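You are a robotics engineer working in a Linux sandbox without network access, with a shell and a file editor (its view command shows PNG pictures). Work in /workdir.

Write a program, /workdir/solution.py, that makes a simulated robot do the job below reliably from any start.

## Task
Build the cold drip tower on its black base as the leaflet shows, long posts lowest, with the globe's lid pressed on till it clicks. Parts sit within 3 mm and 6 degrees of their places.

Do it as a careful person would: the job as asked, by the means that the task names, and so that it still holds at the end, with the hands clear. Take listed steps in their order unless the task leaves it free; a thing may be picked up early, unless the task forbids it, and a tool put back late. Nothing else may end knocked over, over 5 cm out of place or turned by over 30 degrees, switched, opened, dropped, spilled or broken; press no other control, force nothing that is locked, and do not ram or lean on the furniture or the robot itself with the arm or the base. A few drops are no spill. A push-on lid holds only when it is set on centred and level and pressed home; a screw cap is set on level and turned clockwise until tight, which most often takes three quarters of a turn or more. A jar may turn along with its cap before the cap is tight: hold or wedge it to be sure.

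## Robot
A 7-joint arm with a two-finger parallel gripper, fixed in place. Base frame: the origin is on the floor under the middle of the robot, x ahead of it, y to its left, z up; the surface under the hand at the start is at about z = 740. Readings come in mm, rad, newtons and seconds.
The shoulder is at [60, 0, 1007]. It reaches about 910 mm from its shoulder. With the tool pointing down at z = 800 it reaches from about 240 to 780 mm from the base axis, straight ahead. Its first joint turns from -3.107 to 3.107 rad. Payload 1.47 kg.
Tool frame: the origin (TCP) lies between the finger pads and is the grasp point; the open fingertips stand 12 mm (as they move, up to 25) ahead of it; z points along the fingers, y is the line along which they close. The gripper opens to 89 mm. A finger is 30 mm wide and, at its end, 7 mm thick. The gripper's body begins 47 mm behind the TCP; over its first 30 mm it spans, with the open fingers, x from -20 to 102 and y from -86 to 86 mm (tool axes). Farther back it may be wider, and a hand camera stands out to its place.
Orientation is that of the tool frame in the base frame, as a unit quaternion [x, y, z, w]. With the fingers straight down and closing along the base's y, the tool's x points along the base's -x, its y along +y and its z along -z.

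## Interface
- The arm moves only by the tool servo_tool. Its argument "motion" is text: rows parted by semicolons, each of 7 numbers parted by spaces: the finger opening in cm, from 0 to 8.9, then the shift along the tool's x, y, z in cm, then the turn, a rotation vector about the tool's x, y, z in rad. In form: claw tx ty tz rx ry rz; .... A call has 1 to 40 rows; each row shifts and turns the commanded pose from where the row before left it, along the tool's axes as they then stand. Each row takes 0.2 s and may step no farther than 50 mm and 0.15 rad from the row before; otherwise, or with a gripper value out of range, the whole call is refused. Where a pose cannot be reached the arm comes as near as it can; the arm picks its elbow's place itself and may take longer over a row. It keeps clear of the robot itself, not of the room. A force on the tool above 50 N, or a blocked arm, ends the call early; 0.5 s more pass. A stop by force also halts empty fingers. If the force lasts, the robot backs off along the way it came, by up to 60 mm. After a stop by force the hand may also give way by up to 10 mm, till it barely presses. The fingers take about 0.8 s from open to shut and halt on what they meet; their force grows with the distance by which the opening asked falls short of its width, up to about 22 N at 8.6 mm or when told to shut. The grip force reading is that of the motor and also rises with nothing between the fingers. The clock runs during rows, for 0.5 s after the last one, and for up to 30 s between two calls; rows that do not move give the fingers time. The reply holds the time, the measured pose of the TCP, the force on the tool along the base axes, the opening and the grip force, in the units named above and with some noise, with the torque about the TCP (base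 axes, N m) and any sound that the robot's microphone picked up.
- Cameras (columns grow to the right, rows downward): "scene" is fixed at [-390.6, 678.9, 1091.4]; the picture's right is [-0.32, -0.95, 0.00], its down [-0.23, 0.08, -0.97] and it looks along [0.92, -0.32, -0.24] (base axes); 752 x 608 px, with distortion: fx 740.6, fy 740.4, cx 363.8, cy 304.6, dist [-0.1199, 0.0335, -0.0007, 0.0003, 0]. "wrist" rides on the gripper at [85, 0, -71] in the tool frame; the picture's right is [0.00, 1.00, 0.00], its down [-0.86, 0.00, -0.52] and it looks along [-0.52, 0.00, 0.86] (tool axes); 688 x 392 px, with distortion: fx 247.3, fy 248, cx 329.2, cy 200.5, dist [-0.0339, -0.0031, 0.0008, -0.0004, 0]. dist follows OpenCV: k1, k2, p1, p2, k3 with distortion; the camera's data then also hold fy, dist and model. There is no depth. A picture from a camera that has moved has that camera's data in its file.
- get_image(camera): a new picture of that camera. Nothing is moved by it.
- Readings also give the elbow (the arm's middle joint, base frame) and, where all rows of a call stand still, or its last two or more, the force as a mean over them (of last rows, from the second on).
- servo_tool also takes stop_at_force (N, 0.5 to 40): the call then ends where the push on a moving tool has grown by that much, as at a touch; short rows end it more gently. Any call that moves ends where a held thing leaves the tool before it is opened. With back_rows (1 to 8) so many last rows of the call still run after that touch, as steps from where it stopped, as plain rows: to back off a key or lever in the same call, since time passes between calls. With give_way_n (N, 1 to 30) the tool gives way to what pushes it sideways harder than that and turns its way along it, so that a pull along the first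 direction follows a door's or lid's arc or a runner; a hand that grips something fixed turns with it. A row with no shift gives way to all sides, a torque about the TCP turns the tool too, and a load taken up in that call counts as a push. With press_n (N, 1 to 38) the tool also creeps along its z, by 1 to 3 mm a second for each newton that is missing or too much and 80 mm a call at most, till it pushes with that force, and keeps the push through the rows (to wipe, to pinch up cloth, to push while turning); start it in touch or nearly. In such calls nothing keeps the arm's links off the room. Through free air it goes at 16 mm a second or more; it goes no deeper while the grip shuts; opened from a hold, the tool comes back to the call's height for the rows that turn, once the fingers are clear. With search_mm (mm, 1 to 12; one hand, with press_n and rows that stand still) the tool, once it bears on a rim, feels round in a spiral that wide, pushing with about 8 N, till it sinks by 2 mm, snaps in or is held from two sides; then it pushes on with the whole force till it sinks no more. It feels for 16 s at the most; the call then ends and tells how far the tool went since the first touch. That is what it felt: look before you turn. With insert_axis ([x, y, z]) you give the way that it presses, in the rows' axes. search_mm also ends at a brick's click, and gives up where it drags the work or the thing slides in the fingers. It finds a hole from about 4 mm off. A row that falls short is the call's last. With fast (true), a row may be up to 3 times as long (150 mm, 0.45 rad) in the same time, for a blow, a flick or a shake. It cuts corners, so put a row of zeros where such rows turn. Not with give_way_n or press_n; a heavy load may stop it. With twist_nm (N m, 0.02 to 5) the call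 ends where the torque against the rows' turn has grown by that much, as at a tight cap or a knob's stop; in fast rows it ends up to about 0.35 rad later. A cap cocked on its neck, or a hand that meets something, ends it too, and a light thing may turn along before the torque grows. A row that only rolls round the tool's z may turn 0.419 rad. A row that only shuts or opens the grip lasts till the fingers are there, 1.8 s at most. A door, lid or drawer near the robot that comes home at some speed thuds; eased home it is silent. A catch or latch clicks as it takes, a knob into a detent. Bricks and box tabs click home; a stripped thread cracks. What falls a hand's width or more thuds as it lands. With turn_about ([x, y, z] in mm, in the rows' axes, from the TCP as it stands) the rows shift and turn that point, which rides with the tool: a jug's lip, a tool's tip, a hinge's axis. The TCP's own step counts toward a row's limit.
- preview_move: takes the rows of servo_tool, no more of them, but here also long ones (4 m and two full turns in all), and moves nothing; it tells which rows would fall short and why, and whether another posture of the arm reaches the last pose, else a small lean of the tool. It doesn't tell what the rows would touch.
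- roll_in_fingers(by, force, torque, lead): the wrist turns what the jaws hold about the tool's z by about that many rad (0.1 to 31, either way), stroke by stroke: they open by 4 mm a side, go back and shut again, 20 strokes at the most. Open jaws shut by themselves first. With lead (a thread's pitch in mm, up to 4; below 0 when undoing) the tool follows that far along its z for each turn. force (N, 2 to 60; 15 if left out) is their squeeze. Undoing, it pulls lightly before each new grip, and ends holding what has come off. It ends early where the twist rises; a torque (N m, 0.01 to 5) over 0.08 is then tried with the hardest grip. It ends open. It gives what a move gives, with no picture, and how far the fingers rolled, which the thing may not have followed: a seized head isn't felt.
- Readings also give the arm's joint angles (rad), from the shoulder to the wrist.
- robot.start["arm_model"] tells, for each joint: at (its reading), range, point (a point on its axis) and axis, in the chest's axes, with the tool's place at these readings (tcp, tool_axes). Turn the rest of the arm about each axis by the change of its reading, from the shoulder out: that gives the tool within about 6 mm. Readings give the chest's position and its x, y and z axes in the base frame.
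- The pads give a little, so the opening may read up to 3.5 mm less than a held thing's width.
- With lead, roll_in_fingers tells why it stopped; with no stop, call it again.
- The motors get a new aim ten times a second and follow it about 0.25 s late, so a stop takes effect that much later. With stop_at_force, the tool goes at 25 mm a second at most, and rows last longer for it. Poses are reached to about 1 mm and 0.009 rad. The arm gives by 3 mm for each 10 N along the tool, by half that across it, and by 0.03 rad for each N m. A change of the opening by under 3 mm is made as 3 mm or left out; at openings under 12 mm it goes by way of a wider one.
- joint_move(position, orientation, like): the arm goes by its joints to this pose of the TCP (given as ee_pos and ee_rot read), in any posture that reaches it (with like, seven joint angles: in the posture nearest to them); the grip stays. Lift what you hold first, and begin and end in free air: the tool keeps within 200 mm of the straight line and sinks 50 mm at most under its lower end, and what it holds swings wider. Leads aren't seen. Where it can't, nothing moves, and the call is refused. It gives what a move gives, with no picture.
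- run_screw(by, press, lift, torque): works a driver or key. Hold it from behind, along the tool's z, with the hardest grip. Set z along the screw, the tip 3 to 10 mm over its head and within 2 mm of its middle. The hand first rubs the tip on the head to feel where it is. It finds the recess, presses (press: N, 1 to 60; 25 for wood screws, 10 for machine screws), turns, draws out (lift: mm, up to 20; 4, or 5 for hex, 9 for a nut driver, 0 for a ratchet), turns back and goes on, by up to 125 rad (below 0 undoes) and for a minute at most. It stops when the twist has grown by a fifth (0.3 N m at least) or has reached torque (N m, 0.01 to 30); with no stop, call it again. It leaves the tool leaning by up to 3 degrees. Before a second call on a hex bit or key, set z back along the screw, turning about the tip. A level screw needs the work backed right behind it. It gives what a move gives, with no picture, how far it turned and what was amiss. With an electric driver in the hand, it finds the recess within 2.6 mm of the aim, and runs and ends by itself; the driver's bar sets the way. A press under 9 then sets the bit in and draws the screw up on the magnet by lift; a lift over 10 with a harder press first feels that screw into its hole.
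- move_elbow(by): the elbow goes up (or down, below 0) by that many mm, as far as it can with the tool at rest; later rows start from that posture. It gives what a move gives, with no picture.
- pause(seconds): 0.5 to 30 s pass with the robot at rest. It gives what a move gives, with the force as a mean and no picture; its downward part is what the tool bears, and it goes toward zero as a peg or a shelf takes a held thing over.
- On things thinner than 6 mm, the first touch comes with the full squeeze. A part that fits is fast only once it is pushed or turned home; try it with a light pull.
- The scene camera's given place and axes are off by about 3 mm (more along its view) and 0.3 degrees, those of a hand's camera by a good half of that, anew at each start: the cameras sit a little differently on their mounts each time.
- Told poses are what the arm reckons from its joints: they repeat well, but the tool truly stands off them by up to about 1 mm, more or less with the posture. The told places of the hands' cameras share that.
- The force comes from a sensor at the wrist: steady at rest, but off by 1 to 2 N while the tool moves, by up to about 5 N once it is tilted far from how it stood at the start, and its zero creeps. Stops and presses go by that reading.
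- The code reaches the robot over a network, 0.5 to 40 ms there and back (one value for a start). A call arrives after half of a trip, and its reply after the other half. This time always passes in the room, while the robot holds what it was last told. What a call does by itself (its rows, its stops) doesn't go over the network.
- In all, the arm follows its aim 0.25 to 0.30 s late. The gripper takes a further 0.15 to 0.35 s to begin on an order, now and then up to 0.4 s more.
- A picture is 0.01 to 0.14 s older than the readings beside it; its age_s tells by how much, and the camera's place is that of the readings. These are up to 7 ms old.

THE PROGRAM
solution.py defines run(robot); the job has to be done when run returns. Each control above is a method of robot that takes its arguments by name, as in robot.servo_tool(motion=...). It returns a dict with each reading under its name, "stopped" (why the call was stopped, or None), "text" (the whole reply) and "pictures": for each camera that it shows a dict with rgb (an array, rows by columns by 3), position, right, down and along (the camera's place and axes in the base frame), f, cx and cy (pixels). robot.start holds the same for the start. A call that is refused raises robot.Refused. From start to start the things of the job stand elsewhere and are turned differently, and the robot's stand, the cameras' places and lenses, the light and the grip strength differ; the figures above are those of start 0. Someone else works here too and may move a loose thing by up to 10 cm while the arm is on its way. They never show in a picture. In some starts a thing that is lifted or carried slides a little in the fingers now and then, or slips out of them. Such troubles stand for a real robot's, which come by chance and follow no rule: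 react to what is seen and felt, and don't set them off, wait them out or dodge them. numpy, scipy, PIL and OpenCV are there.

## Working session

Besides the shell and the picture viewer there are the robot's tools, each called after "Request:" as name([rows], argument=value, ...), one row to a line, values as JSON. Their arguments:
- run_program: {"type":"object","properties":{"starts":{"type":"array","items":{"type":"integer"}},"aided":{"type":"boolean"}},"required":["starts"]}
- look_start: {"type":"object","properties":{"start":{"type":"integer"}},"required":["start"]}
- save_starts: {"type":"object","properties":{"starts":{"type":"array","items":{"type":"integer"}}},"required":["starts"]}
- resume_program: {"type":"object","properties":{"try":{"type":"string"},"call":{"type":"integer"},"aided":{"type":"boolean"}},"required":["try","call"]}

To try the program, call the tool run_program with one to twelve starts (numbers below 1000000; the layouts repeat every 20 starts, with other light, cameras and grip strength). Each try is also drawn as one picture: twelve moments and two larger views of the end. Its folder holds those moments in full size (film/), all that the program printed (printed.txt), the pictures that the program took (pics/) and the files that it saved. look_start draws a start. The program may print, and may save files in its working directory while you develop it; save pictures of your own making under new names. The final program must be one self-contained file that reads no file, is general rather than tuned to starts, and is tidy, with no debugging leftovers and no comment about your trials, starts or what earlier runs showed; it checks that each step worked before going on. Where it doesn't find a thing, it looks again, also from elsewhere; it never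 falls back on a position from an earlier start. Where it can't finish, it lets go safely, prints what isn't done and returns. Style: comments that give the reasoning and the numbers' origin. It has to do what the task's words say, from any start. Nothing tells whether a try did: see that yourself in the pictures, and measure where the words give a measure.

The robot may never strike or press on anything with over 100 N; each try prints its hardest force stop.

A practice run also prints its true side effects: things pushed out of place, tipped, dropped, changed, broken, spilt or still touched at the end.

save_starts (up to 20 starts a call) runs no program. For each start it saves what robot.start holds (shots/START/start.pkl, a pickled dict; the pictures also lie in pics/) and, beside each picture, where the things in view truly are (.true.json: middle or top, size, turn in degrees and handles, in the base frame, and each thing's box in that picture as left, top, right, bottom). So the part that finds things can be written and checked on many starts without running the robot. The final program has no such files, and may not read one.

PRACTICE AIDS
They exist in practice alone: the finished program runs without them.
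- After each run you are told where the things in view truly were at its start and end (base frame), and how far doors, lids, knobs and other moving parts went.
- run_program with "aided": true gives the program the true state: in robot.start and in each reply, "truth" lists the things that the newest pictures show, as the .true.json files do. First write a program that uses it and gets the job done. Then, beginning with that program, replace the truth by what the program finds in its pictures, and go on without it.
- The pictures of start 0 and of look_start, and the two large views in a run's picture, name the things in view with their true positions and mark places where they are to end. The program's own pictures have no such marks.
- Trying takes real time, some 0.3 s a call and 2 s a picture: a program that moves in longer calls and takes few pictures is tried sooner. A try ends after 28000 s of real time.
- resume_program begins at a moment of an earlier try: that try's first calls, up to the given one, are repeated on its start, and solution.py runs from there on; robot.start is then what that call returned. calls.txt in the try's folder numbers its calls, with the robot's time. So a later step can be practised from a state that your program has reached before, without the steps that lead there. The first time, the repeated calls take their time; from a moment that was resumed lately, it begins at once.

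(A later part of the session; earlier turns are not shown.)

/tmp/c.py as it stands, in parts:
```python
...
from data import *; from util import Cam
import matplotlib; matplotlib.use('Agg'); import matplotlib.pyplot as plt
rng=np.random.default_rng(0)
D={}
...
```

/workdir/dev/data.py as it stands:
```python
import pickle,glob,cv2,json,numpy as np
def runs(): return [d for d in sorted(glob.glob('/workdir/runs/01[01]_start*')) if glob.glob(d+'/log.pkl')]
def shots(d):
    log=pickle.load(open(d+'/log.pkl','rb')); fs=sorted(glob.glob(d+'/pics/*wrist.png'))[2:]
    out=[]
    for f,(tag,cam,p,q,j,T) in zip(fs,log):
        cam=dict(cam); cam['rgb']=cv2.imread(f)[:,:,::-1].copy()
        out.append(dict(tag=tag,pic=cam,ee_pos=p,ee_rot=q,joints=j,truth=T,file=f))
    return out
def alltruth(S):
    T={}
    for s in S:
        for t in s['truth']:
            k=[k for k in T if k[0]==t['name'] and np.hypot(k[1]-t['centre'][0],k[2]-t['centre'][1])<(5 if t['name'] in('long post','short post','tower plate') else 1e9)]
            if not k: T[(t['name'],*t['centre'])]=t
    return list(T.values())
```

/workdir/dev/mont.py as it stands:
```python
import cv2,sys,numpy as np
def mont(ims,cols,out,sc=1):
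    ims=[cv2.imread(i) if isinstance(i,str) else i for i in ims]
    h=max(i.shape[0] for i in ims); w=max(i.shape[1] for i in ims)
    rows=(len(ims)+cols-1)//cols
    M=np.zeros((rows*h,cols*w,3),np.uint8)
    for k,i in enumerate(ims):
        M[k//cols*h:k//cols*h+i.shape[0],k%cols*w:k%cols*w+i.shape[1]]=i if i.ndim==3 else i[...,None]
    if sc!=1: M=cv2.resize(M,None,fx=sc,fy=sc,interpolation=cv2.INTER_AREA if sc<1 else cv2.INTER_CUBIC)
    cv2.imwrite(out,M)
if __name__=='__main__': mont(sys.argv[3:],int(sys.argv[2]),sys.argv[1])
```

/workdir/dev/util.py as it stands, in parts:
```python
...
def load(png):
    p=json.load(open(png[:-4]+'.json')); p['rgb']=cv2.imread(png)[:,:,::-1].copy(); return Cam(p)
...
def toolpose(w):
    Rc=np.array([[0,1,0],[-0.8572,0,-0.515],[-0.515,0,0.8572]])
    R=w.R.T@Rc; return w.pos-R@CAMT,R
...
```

```bash
cd /workdir; python3 - <<'E'
s=open('/tmp/c.py').read()
s=s.replace("import matplotlib; matplotlib.use('Agg'); import matplotlib.pyplot as plt","from mont import mont")
s=s[:s.index("fig,ax=")]+'''
def h2(x,y,rg,n):
    H=np.histogram2d(y,x,100,rg[::-1])[0][::-1]; H=np.log1p(H); im=cv2.applyColorMap((255*H/H.max()).astype(np.uint8),cv2.COLORMAP_JET); im=cv2.resize(im,(300,300),interpolation=0)
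    for g in np.arange(-3,3,.5):
        u=int((g-rg[0][0])/(rg[0][1]-rg[0][0])*300); v=300-int((g-rg[1][0])/(rg[1][1]-rg[1][0])*300)
        cv2.line(im,(u,0),(u,300),(255,255,255) if g==0 else (90,90,90),1); cv2.line(im,(0,v),(300,v),(255,255,255) if g==0 else (90,90,90),1)
    cv2.putText(im,n,(5,20),0,.6,(255,255,255),2); return im
A=[];B=[]
for k,n in enumerate(D):
    X=np.concatenate(D[n]); F=np.c_[X[:,0]-X[:,1],X[:,1]-X[:,2],X[:,1]]
    print(n,len(X),np.percentile(F,[5,50,95],axis=0).T.astype(float).round(2).tolist())
    A.append(h2(F[:,0],F[:,1],[[-.4,1.1],[-.8,1.6]],n)); B.append(h2(F[:,0],F[:,2],[[-.4,1.1],[-2.2,.8]],n))
mont(A[:6]+B[:6]+A[6:]+[A[0]*0]+B[6:],6,'/tmp/v/a.png',0.9)
'''
open('/tmp/c.py','w').write(s)
E
python3 /tmp/c.py
```

```text
base 7593 [[-0.13, -0.11, -0.03], [-0.34, -0.31, -0.13], [-1.09, -0.84, -0.6]]
wood 7821 [[-0.08, -0.0, 0.03], [-0.18, -0.03, 0.06], [-0.83, -0.04, 0.16]]
small carafe 9811 [[-0.15, -0.1, -0.04], [-0.13, -0.08, -0.0], [-0.29, -0.14, -0.02]]
post 6742 [[-0.06, 0.28, 0.34], [-0.05, 1.0, 1.4], [-0.78, -0.53, 0.18]]
plate 13636 [[-0.01, 0.13, 0.22], [-0.23, -0.1, 0.02], [-0.93, -0.66, -0.12]]
grounds cylinder 7926 [[-0.16, -0.11, -0.05], [-0.16, -0.08, 0.02], [-0.36, -0.11, 0.05]]
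disc 8417 [[-0.15, -0.1, -0.02], [-0.34, -0.22, -0.07], [-0.52, -0.05, 0.44]]
spreader 8695 [[-0.03, 0.44, 0.84], [-0.16, 0.25, 0.75], [-1.77, -0.82, -0.0]]
water globe 7996 [[-0.18, -0.14, -0.05], [-0.22, -0.11, -0.0], [-0.49, -0.16, 0.04]]
knob 9417 [[0.02, 0.16, 0.26], [0.35, 0.71, 1.07], [-0.64, -0.28, 0.32]]
lid 7422 [[0.03, 0.15, 0.22], [-0.23, -0.1, 0.03], [-1.0, -0.71, -0.38]]
```

View /tmp/v/a.png

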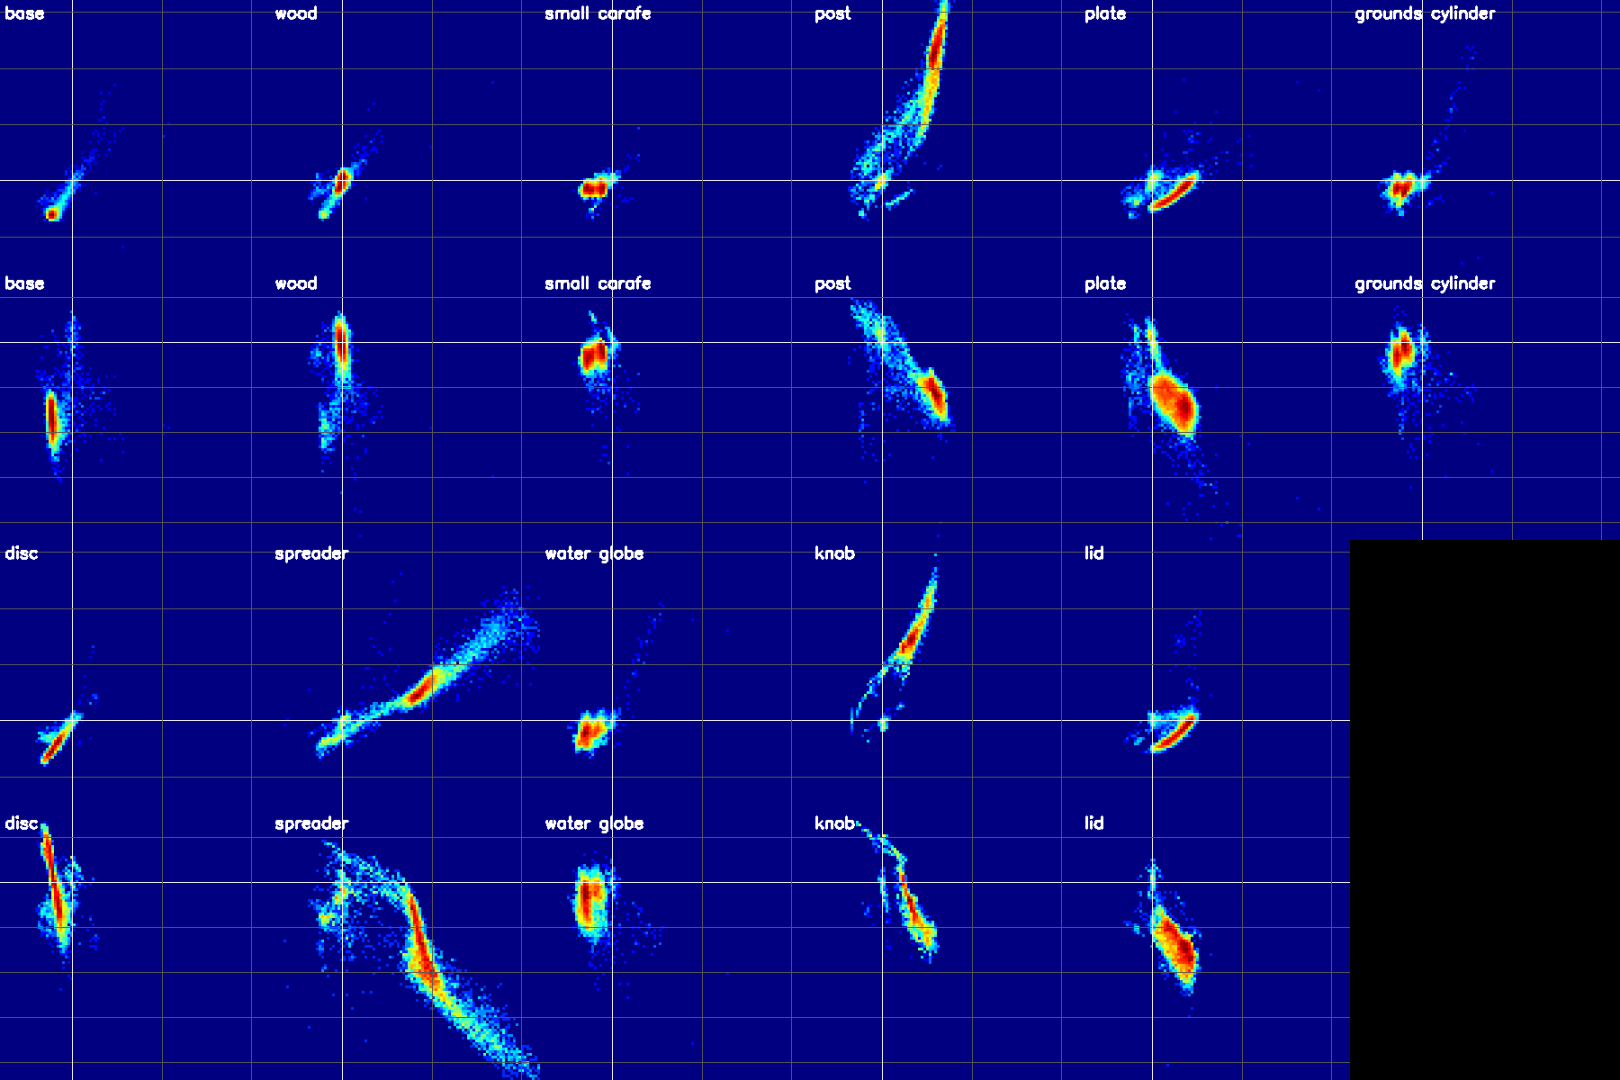

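```bash
cd /workdir; cat > /tmp/c2.py <<'E'
import sys; sys.path.insert(0,'/workdir/dev')
from data import *; from util import Cam; from mont import mont
def ramp(x,a,b): return np.clip((x-a)/(b-a),0,1)
ims=[]
for d in runs()[:12:4]+[runs()[11],runs()[12]]:
    S=shots(d); refs=[]
    for s in S:
        c=Cam(s['pic']); im=cv2.GaussianBlur(c.rgb.astype(np.float32),(0,0),0.8); L=np.log(im+4)
        top=L[:235].reshape(-1,3); a=top[:,0]-top[:,1]; b=top[:,1]-top[:,2]
        m=(a>0.03)&(a<0.35)&(b>0.25)&(b<0.9)&(top[:,1]>np.log(70)); ref=np.median(top[m],0); refs.append([ref[0]-ref[1],ref[1]-ref[2],ref[1]])
        s['L']=L-ref
    refs=np.array(refs); print(d[-3:],refs.mean(0).round(3),refs.std(0).round(3),refs[:,2].round(2)[:16])
    for k in (6,14):
        L=S[k]['L']; warm=L[...,1]-L[...,2]; red=L[...,0]-L[...,1]-0.35*warm; y=L[...,1]
        glass=ramp(red,-.02,-.06)*ramp(warm,.2,.1)*ramp(y,-1.1,-.8)
        wal=ramp(red,.05,.1)*ramp(red,.32,.24)*ramp(y,-.1,-.3)
        cop=ramp(red,.22,.3); brass=ramp(warm,.22,.4)*ramp(red,.16,.08)
        neutral=ramp(warm,-.12,-.22)*ramp(abs(red),.08,.04)
        out=glass[...,None]*[0,255,0]+wal[...,None]*[160,0,160]+cop[...,None]*[0,0,255]+brass[...,None]*[0,255,255]+(neutral*ramp(y,-.65,-.5))[...,None]*[255,255,255]+(neutral*ramp(y,-.5,-.65))[...,None]*[255,60,0]
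        ims+=[S[k]['pic']['rgb'][:300,80:580,::-1],np.clip(out,0,255).astype(np.uint8)[:300,80:580]]
mont(ims,4,'/tmp/v/a.png',0.8)
E
python3 /tmp/c2.py
```

```text
100 [0.168 0.399 4.912] [0.007 0.014 0.11 ] [5.   4.82 5.09 5.08 5.01 4.87 4.88 4.77 4.95 4.94 4.76 4.81 5.07 5.03
 4.89 4.83]
104 [0.184 0.421 4.98 ] [0.011 0.022 0.12 ] [5.07 5.11 5.1  4.97 4.94 4.94 4.92 4.94 5.08 5.06 4.77 4.83 5.03 5.06
 5.02 4.96]
108 [0.129 0.345 5.035] [0.006 0.011 0.099] [4.96 5.1  5.11 5.08 5.16 5.02 4.94 4.87 5.14 5.08 5.1  4.97 5.05 4.93
 4.97 4.99]
111 [0.143 0.374 4.945] [0.004 0.01  0.086] [4.99 4.94 5.04 5.09 5.04 4.88 4.89 4.81 5.   5.01 4.92 4.83 4.8  4.88
 4.98 5.03]
112 [0.169 0.41  4.974] [0.009 0.013 0.108] [5.03 5.08 5.1  5.16 5.1  5.01 4.95 4.89 4.97 5.05 5.03 4.94 4.74 4.75
 4.91 4.93]
```

View /tmp/v/a.png

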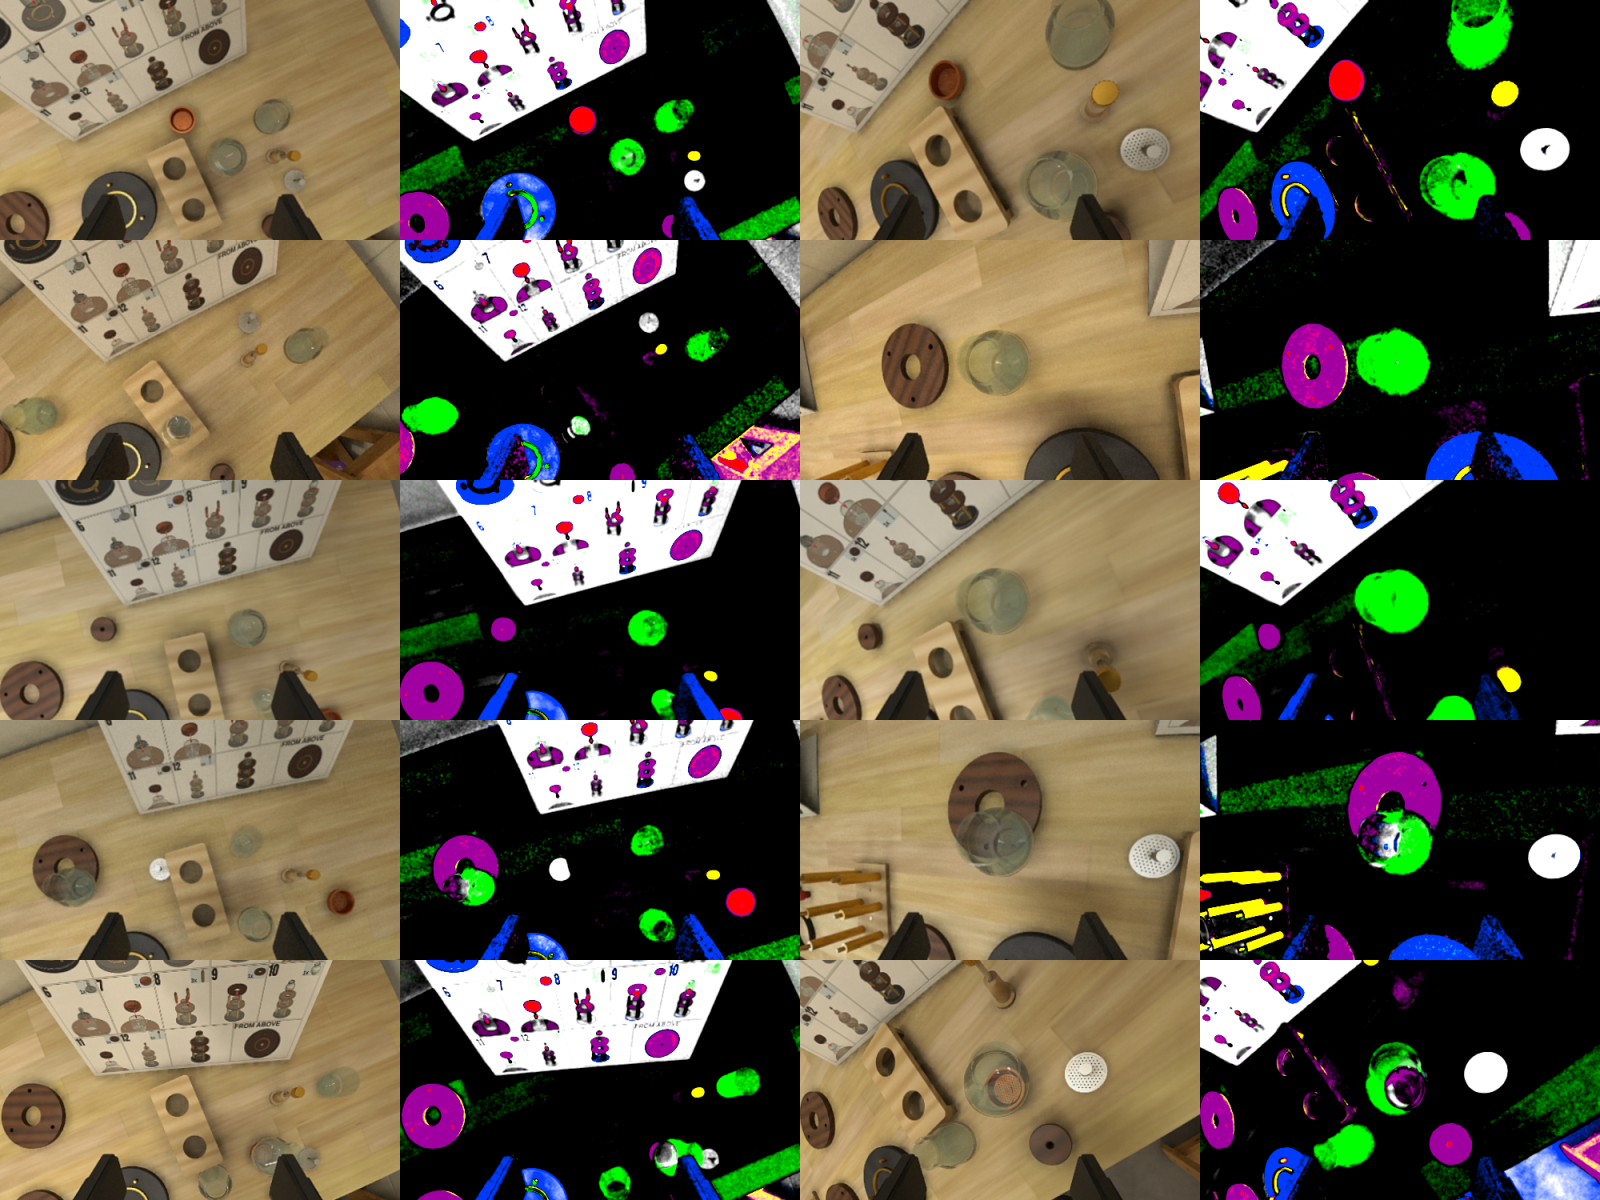

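```bash
cd /workdir; grep -n "get_image" runs/006_start5/calls.txt | head -5; head -12 runs/006_start5/calls.txt | cut -c1-200; python3 - <<'E'
import sys; sys.path.insert(0,'dev')
from mont import *; from util import *
fs=sorted(glob.glob('runs/006_start5/pics/*wrist.png')); print(len(fs))
sel=[]
for f in fs:
    c=load(f); p,R=toolpose(c)
    if np.hypot(p[0]-565,p[1]-12)<70: sel.append((f,p))
print([(f[-13:-10],int(p[2])) for f,p in sel])
ims=[]
for k in [0,3,6,12,15,18,21,24,33,36,39,42]:
    if k<len(sel):
        im=cv2.imread(sel[k][0])[60:,130:530].copy(); cv2.putText(im,sel[k][0][-13:-10],(5,20),0,0.7,(0,0,255),2); ims.append(im)
mont(ims,4,'/tmp/v/a.png')
E
```

```text
5:5 9.3 s get_image
6:6 9.4 s get_image
8:8 11.2 s get_image
9:9 11.2 s get_image
13:13 18.4 s get_image
1 1.1 s servo_tool
2 4.8 s joint_move
3 7.2 s servo_tool
4 9.3 s servo_tool
5 9.3 s get_image
6 9.4 s get_image
7 11.2 s servo_tool
8 11.2 s get_image
9 11.2 s get_image
10 13.2 s servo_tool
11 14.4 s servo_tool
12 18.3 s servo_tool
54
[('029', 861), ('031', 837), ('035', 876), ('053', 881), ('055', 856), ('059', 896), ('077', 881), ('079', 856), ('083', 896), ('102', 882), ('104', 856), ('107', 896), ('134', 902), ('136', 876), ('139', 915), ('155', 950), ('158', 912), ('161', 950), ('186', 975), ('189', 915), ('192', 955), ('208', 958), ('210', 929), ('213', 968), ('229', 964), ('231', 939), ('234', 980), ('250', 965), ('252', 939), ('255', 978), ('270', 965), ('273', 939), ('276', 980), ('291', 985), ('294', 958), ('297', 998), ('312', 1063), ('316', 1027), ('319', 1067), ('341', 1071), ('345', 1038), ('348', 1073), ('363', 1156), ('366', 1058), ('369', 1098)]
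```

View /tmp/v/a.png

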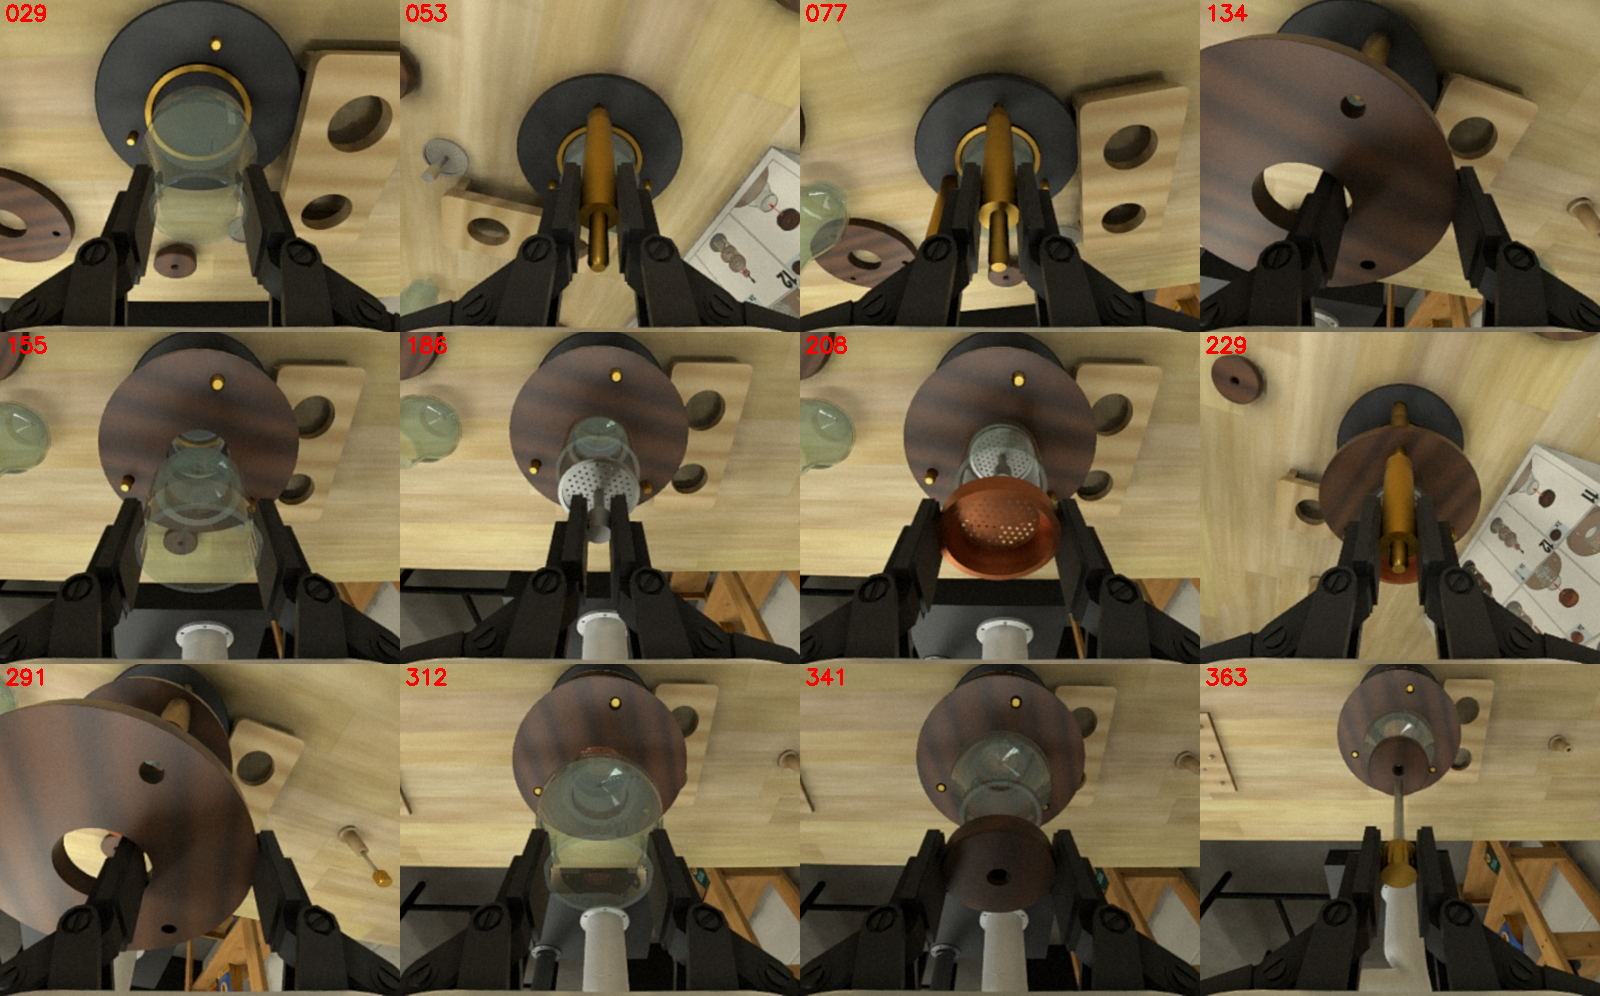

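```bash
cd /workdir; python3 - <<'E'
import sys; sys.path.insert(0,'dev')
from data import *
np.set_printoptions(precision=2,suppress=True,linewidth=170)
for s in range(0,20,3):
    st=pickle.load(open(f'shots/{s}/start.pkl','rb')); print(s,st['chest position'],st['chest axes'][0],st['ee_pos'],st['ee_rot'],st['joint angles'])
print(st['arm_model'])
print({t['foot_top_z'][0] for d in runs() for t in alltruth(shots(d)) if t['name']=='tower base'})
for d in runs()[:2]:
    for s in shots(d)[::2]: print(s['tag'][:8],np.array(s['ee_pos']),np.array(s['joints']))
E
```

```text
0 [-0.1, -0.1, 1007.1] [1.0, 0.0002, 0.0] [476.7, 93.2, 1076.5] [0.001, 1.0, 0.002, -0.001] [1.618, -0.52, -1.093, 1.89, -0.454, 1.515, -2.527]
3 [0.1, 0.2, 1006.9] [1.0, 0.0002, 0.0] [463.6, -18.9, 999.2] [-0.001, 1.0, -0.001, -0.001] [1.386, -0.747, -1.115, 2.15, -0.667, 1.422, -2.623]
6 [0.2, -0.0, 1007.1] [1.0, -0.0004, 0.0] [265.0, 275.5, 1052.9] [0.001, 1.0, 0.0, 0.0] [0.923, -0.463, 0.007, 2.236, 0.003, 1.368, -2.211]
9 [-0.3, 0.1, 1006.9] [1.0, 0.0, 0.0] [118.0, 501.8, 1016.2] [0.0, 1.0, 0.0, 0.0] [1.452, 0.091, 0.003, 1.791, 0.0, 1.26, -1.686]
12 [-0.2, 0.0, 1007.1] [1.0, 0.0, 0.0] [419.1, 330.7, 1046.2] [0.0, 1.0, 0.0, 0.0] [0.712, 0.03, 0.033, 1.778, -0.002, 1.333, -2.396]
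15 [0.1, 0.1, 1007.0] [1.0, -0.0004, 0.0] [441.3, 40.6, 998.4] [0.001, 1.0, 0.0, 0.001] [1.475, -0.803, -1.045, 2.217, -0.679, 1.442, -2.436]
18 [0.1, 0.1, 1007.0] [1.0, 0.0002, 0.0] [446.0, -125.1, 999.8] [0.0, 1.0, 0.001, 0.0] [-1.798, -0.812, 1.126, 2.138, 0.721, 1.466, 2.217]
{'at': [-1.79786, -0.81245, 1.12644, 2.13716, 0.72047, 1.46608, 2.21604], 'range': [[-3.05433, 3.05433], [-2.02458, 2.05949], [-3.05433, 3.05433], [-0.05236, 3.15905], [-3.05433, 3.05433], [-1.65806, 3.10669], [-3.05433, 3.05433]], 'point': [[60.0, 0.0, 0.0], [60.0, 0.0, 0.0], [107.9, 207.2, 201.5], [150.6, 181.5, 217.9], [400.1, -64.7, 239.7], [400.1, -64.7, 239.7], [445.8, -125.3, 142.6]], 'axis': [[0.0, 0.0, 1.0], [0.9743, -0.2251, 0.0], [0.1634, 0.7073, 0.6877], [0.5586, 0.5082, -0.6555], [0.5985, -0.7941, -0.1057], [0.7987, 0.6018, 0.0008], [-0.0001, 0.0014, -1.0]], 'slides': [False, False, False, False, False, False, False], 'tcp': [445.8, -125.1, -7.2], 'tool_axes': [[-1.0, -0.0005, 0.0001], [-0.0005, 1.0, 0.0014], [-0.0001, 0.0014, -1.0]]}
{740.0}
wide [ 473.9   73.3 1090.6] [ 0.5  -0.53 -0.26  2.3  -0.2   0.96  0.15]
wide [ 230.4  383.5 1090.3] [ 1.02 -0.52  0.1   2.31  0.08  0.94 -0.06]
far [ 389.6  488.9 1060.6] [ 0.87 -0.01  0.11  2.    0.01  0.59 -0.  ]
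far [ 612.8  201.4 1060.2] [ 0.52 -0.01 -0.17  2.    0.    0.59  0.  ]
tower ba [472.7 255.1 906.3] [ 0.59 -0.04 -0.13  2.4   0.8   0.54 -0.73]
small ca [711.8  42.2 901.8] [-0.3   0.45  0.34  1.85  0.63  0.45 -0.58]
grounds  [298.2 143.3 906.1] [ 0.7  -0.99 -0.6   3.05  0.01  0.72 -0.34]
water gl [621.2 101.1 908.6] [ 0.43  0.22 -0.37  2.09  0.91  0.64 -0.73]
filter d [611.  -48.4 906.9] [ 0.31  0.18 -0.5   2.15  0.88  0.62 -0.75]
drip spr [674.1 199.  904.8] [ 0.36  0.43 -0.14  1.79  0.73  0.64 -0.58]
globe li [505.  -38.3 906.2] [ 0.58 -0.24 -0.77  2.55  0.54  0.45 -0.57]
drip val [650.6  12.7 908.3] [-0.01  0.27 -0.07  2.02  0.84  0.62 -0.68]
tower pl [247.9 305.5 907.7] [ 1.31 -0.56 -0.48  2.83  0.34  0.51 -0.48]
wide [ 461.2  123.4 1090.1] [ 0.17 -0.51  0.1   2.3   0.07  0.96 -0.06]
wide [ 181.5  402.6 1089.1] [ 0.72 -0.57  0.44  2.29  0.34  0.99 -0.26]
far [ 327.   526.2 1059.7] [ 0.51 -0.    0.59  2.    0.01  0.59  0.  ]
far [ 584.2  269.1 1060.6] [ 0.2  -0.01  0.28  2.   -0.01  0.59  0.01]
tower ba [371.1 237.  906.8] [ 0.43 -0.36  0.08  2.69  0.82  0.61 -0.8 ]
small ca [599.3 129.6 908. ] [-0.26  0.17  0.42  2.17  0.7   0.53 -0.62]
grounds  [536.3 328.7 907.1] [-0.17  0.3   0.73  2.09  0.47  0.48 -0.45]
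water gl [546.1 217.6 909.8] [-0.12  0.1   0.45  2.24  0.81  0.55 -0.7 ]
filter d [477.5  -6.7 906.3] [ 0.18 -0.28 -0.31  2.63  0.69  0.52 -0.7 ]
drip spr [675.9  60.3 905.5] [-0.5   0.4   0.57  1.93  0.33  0.52 -0.34]
globe li [427.3  44.8 906.4] [ 0.09 -0.44 -0.12  2.77  0.69  0.57 -0.72]
drip val [617.8  45.  908. ] [-0.35  0.19  0.35  2.14  0.75  0.55 -0.65]
tower pl [203.8 342.1 905.8] [ 0.98 -0.43  0.05  2.76  0.79  0.62 -0.78]
```

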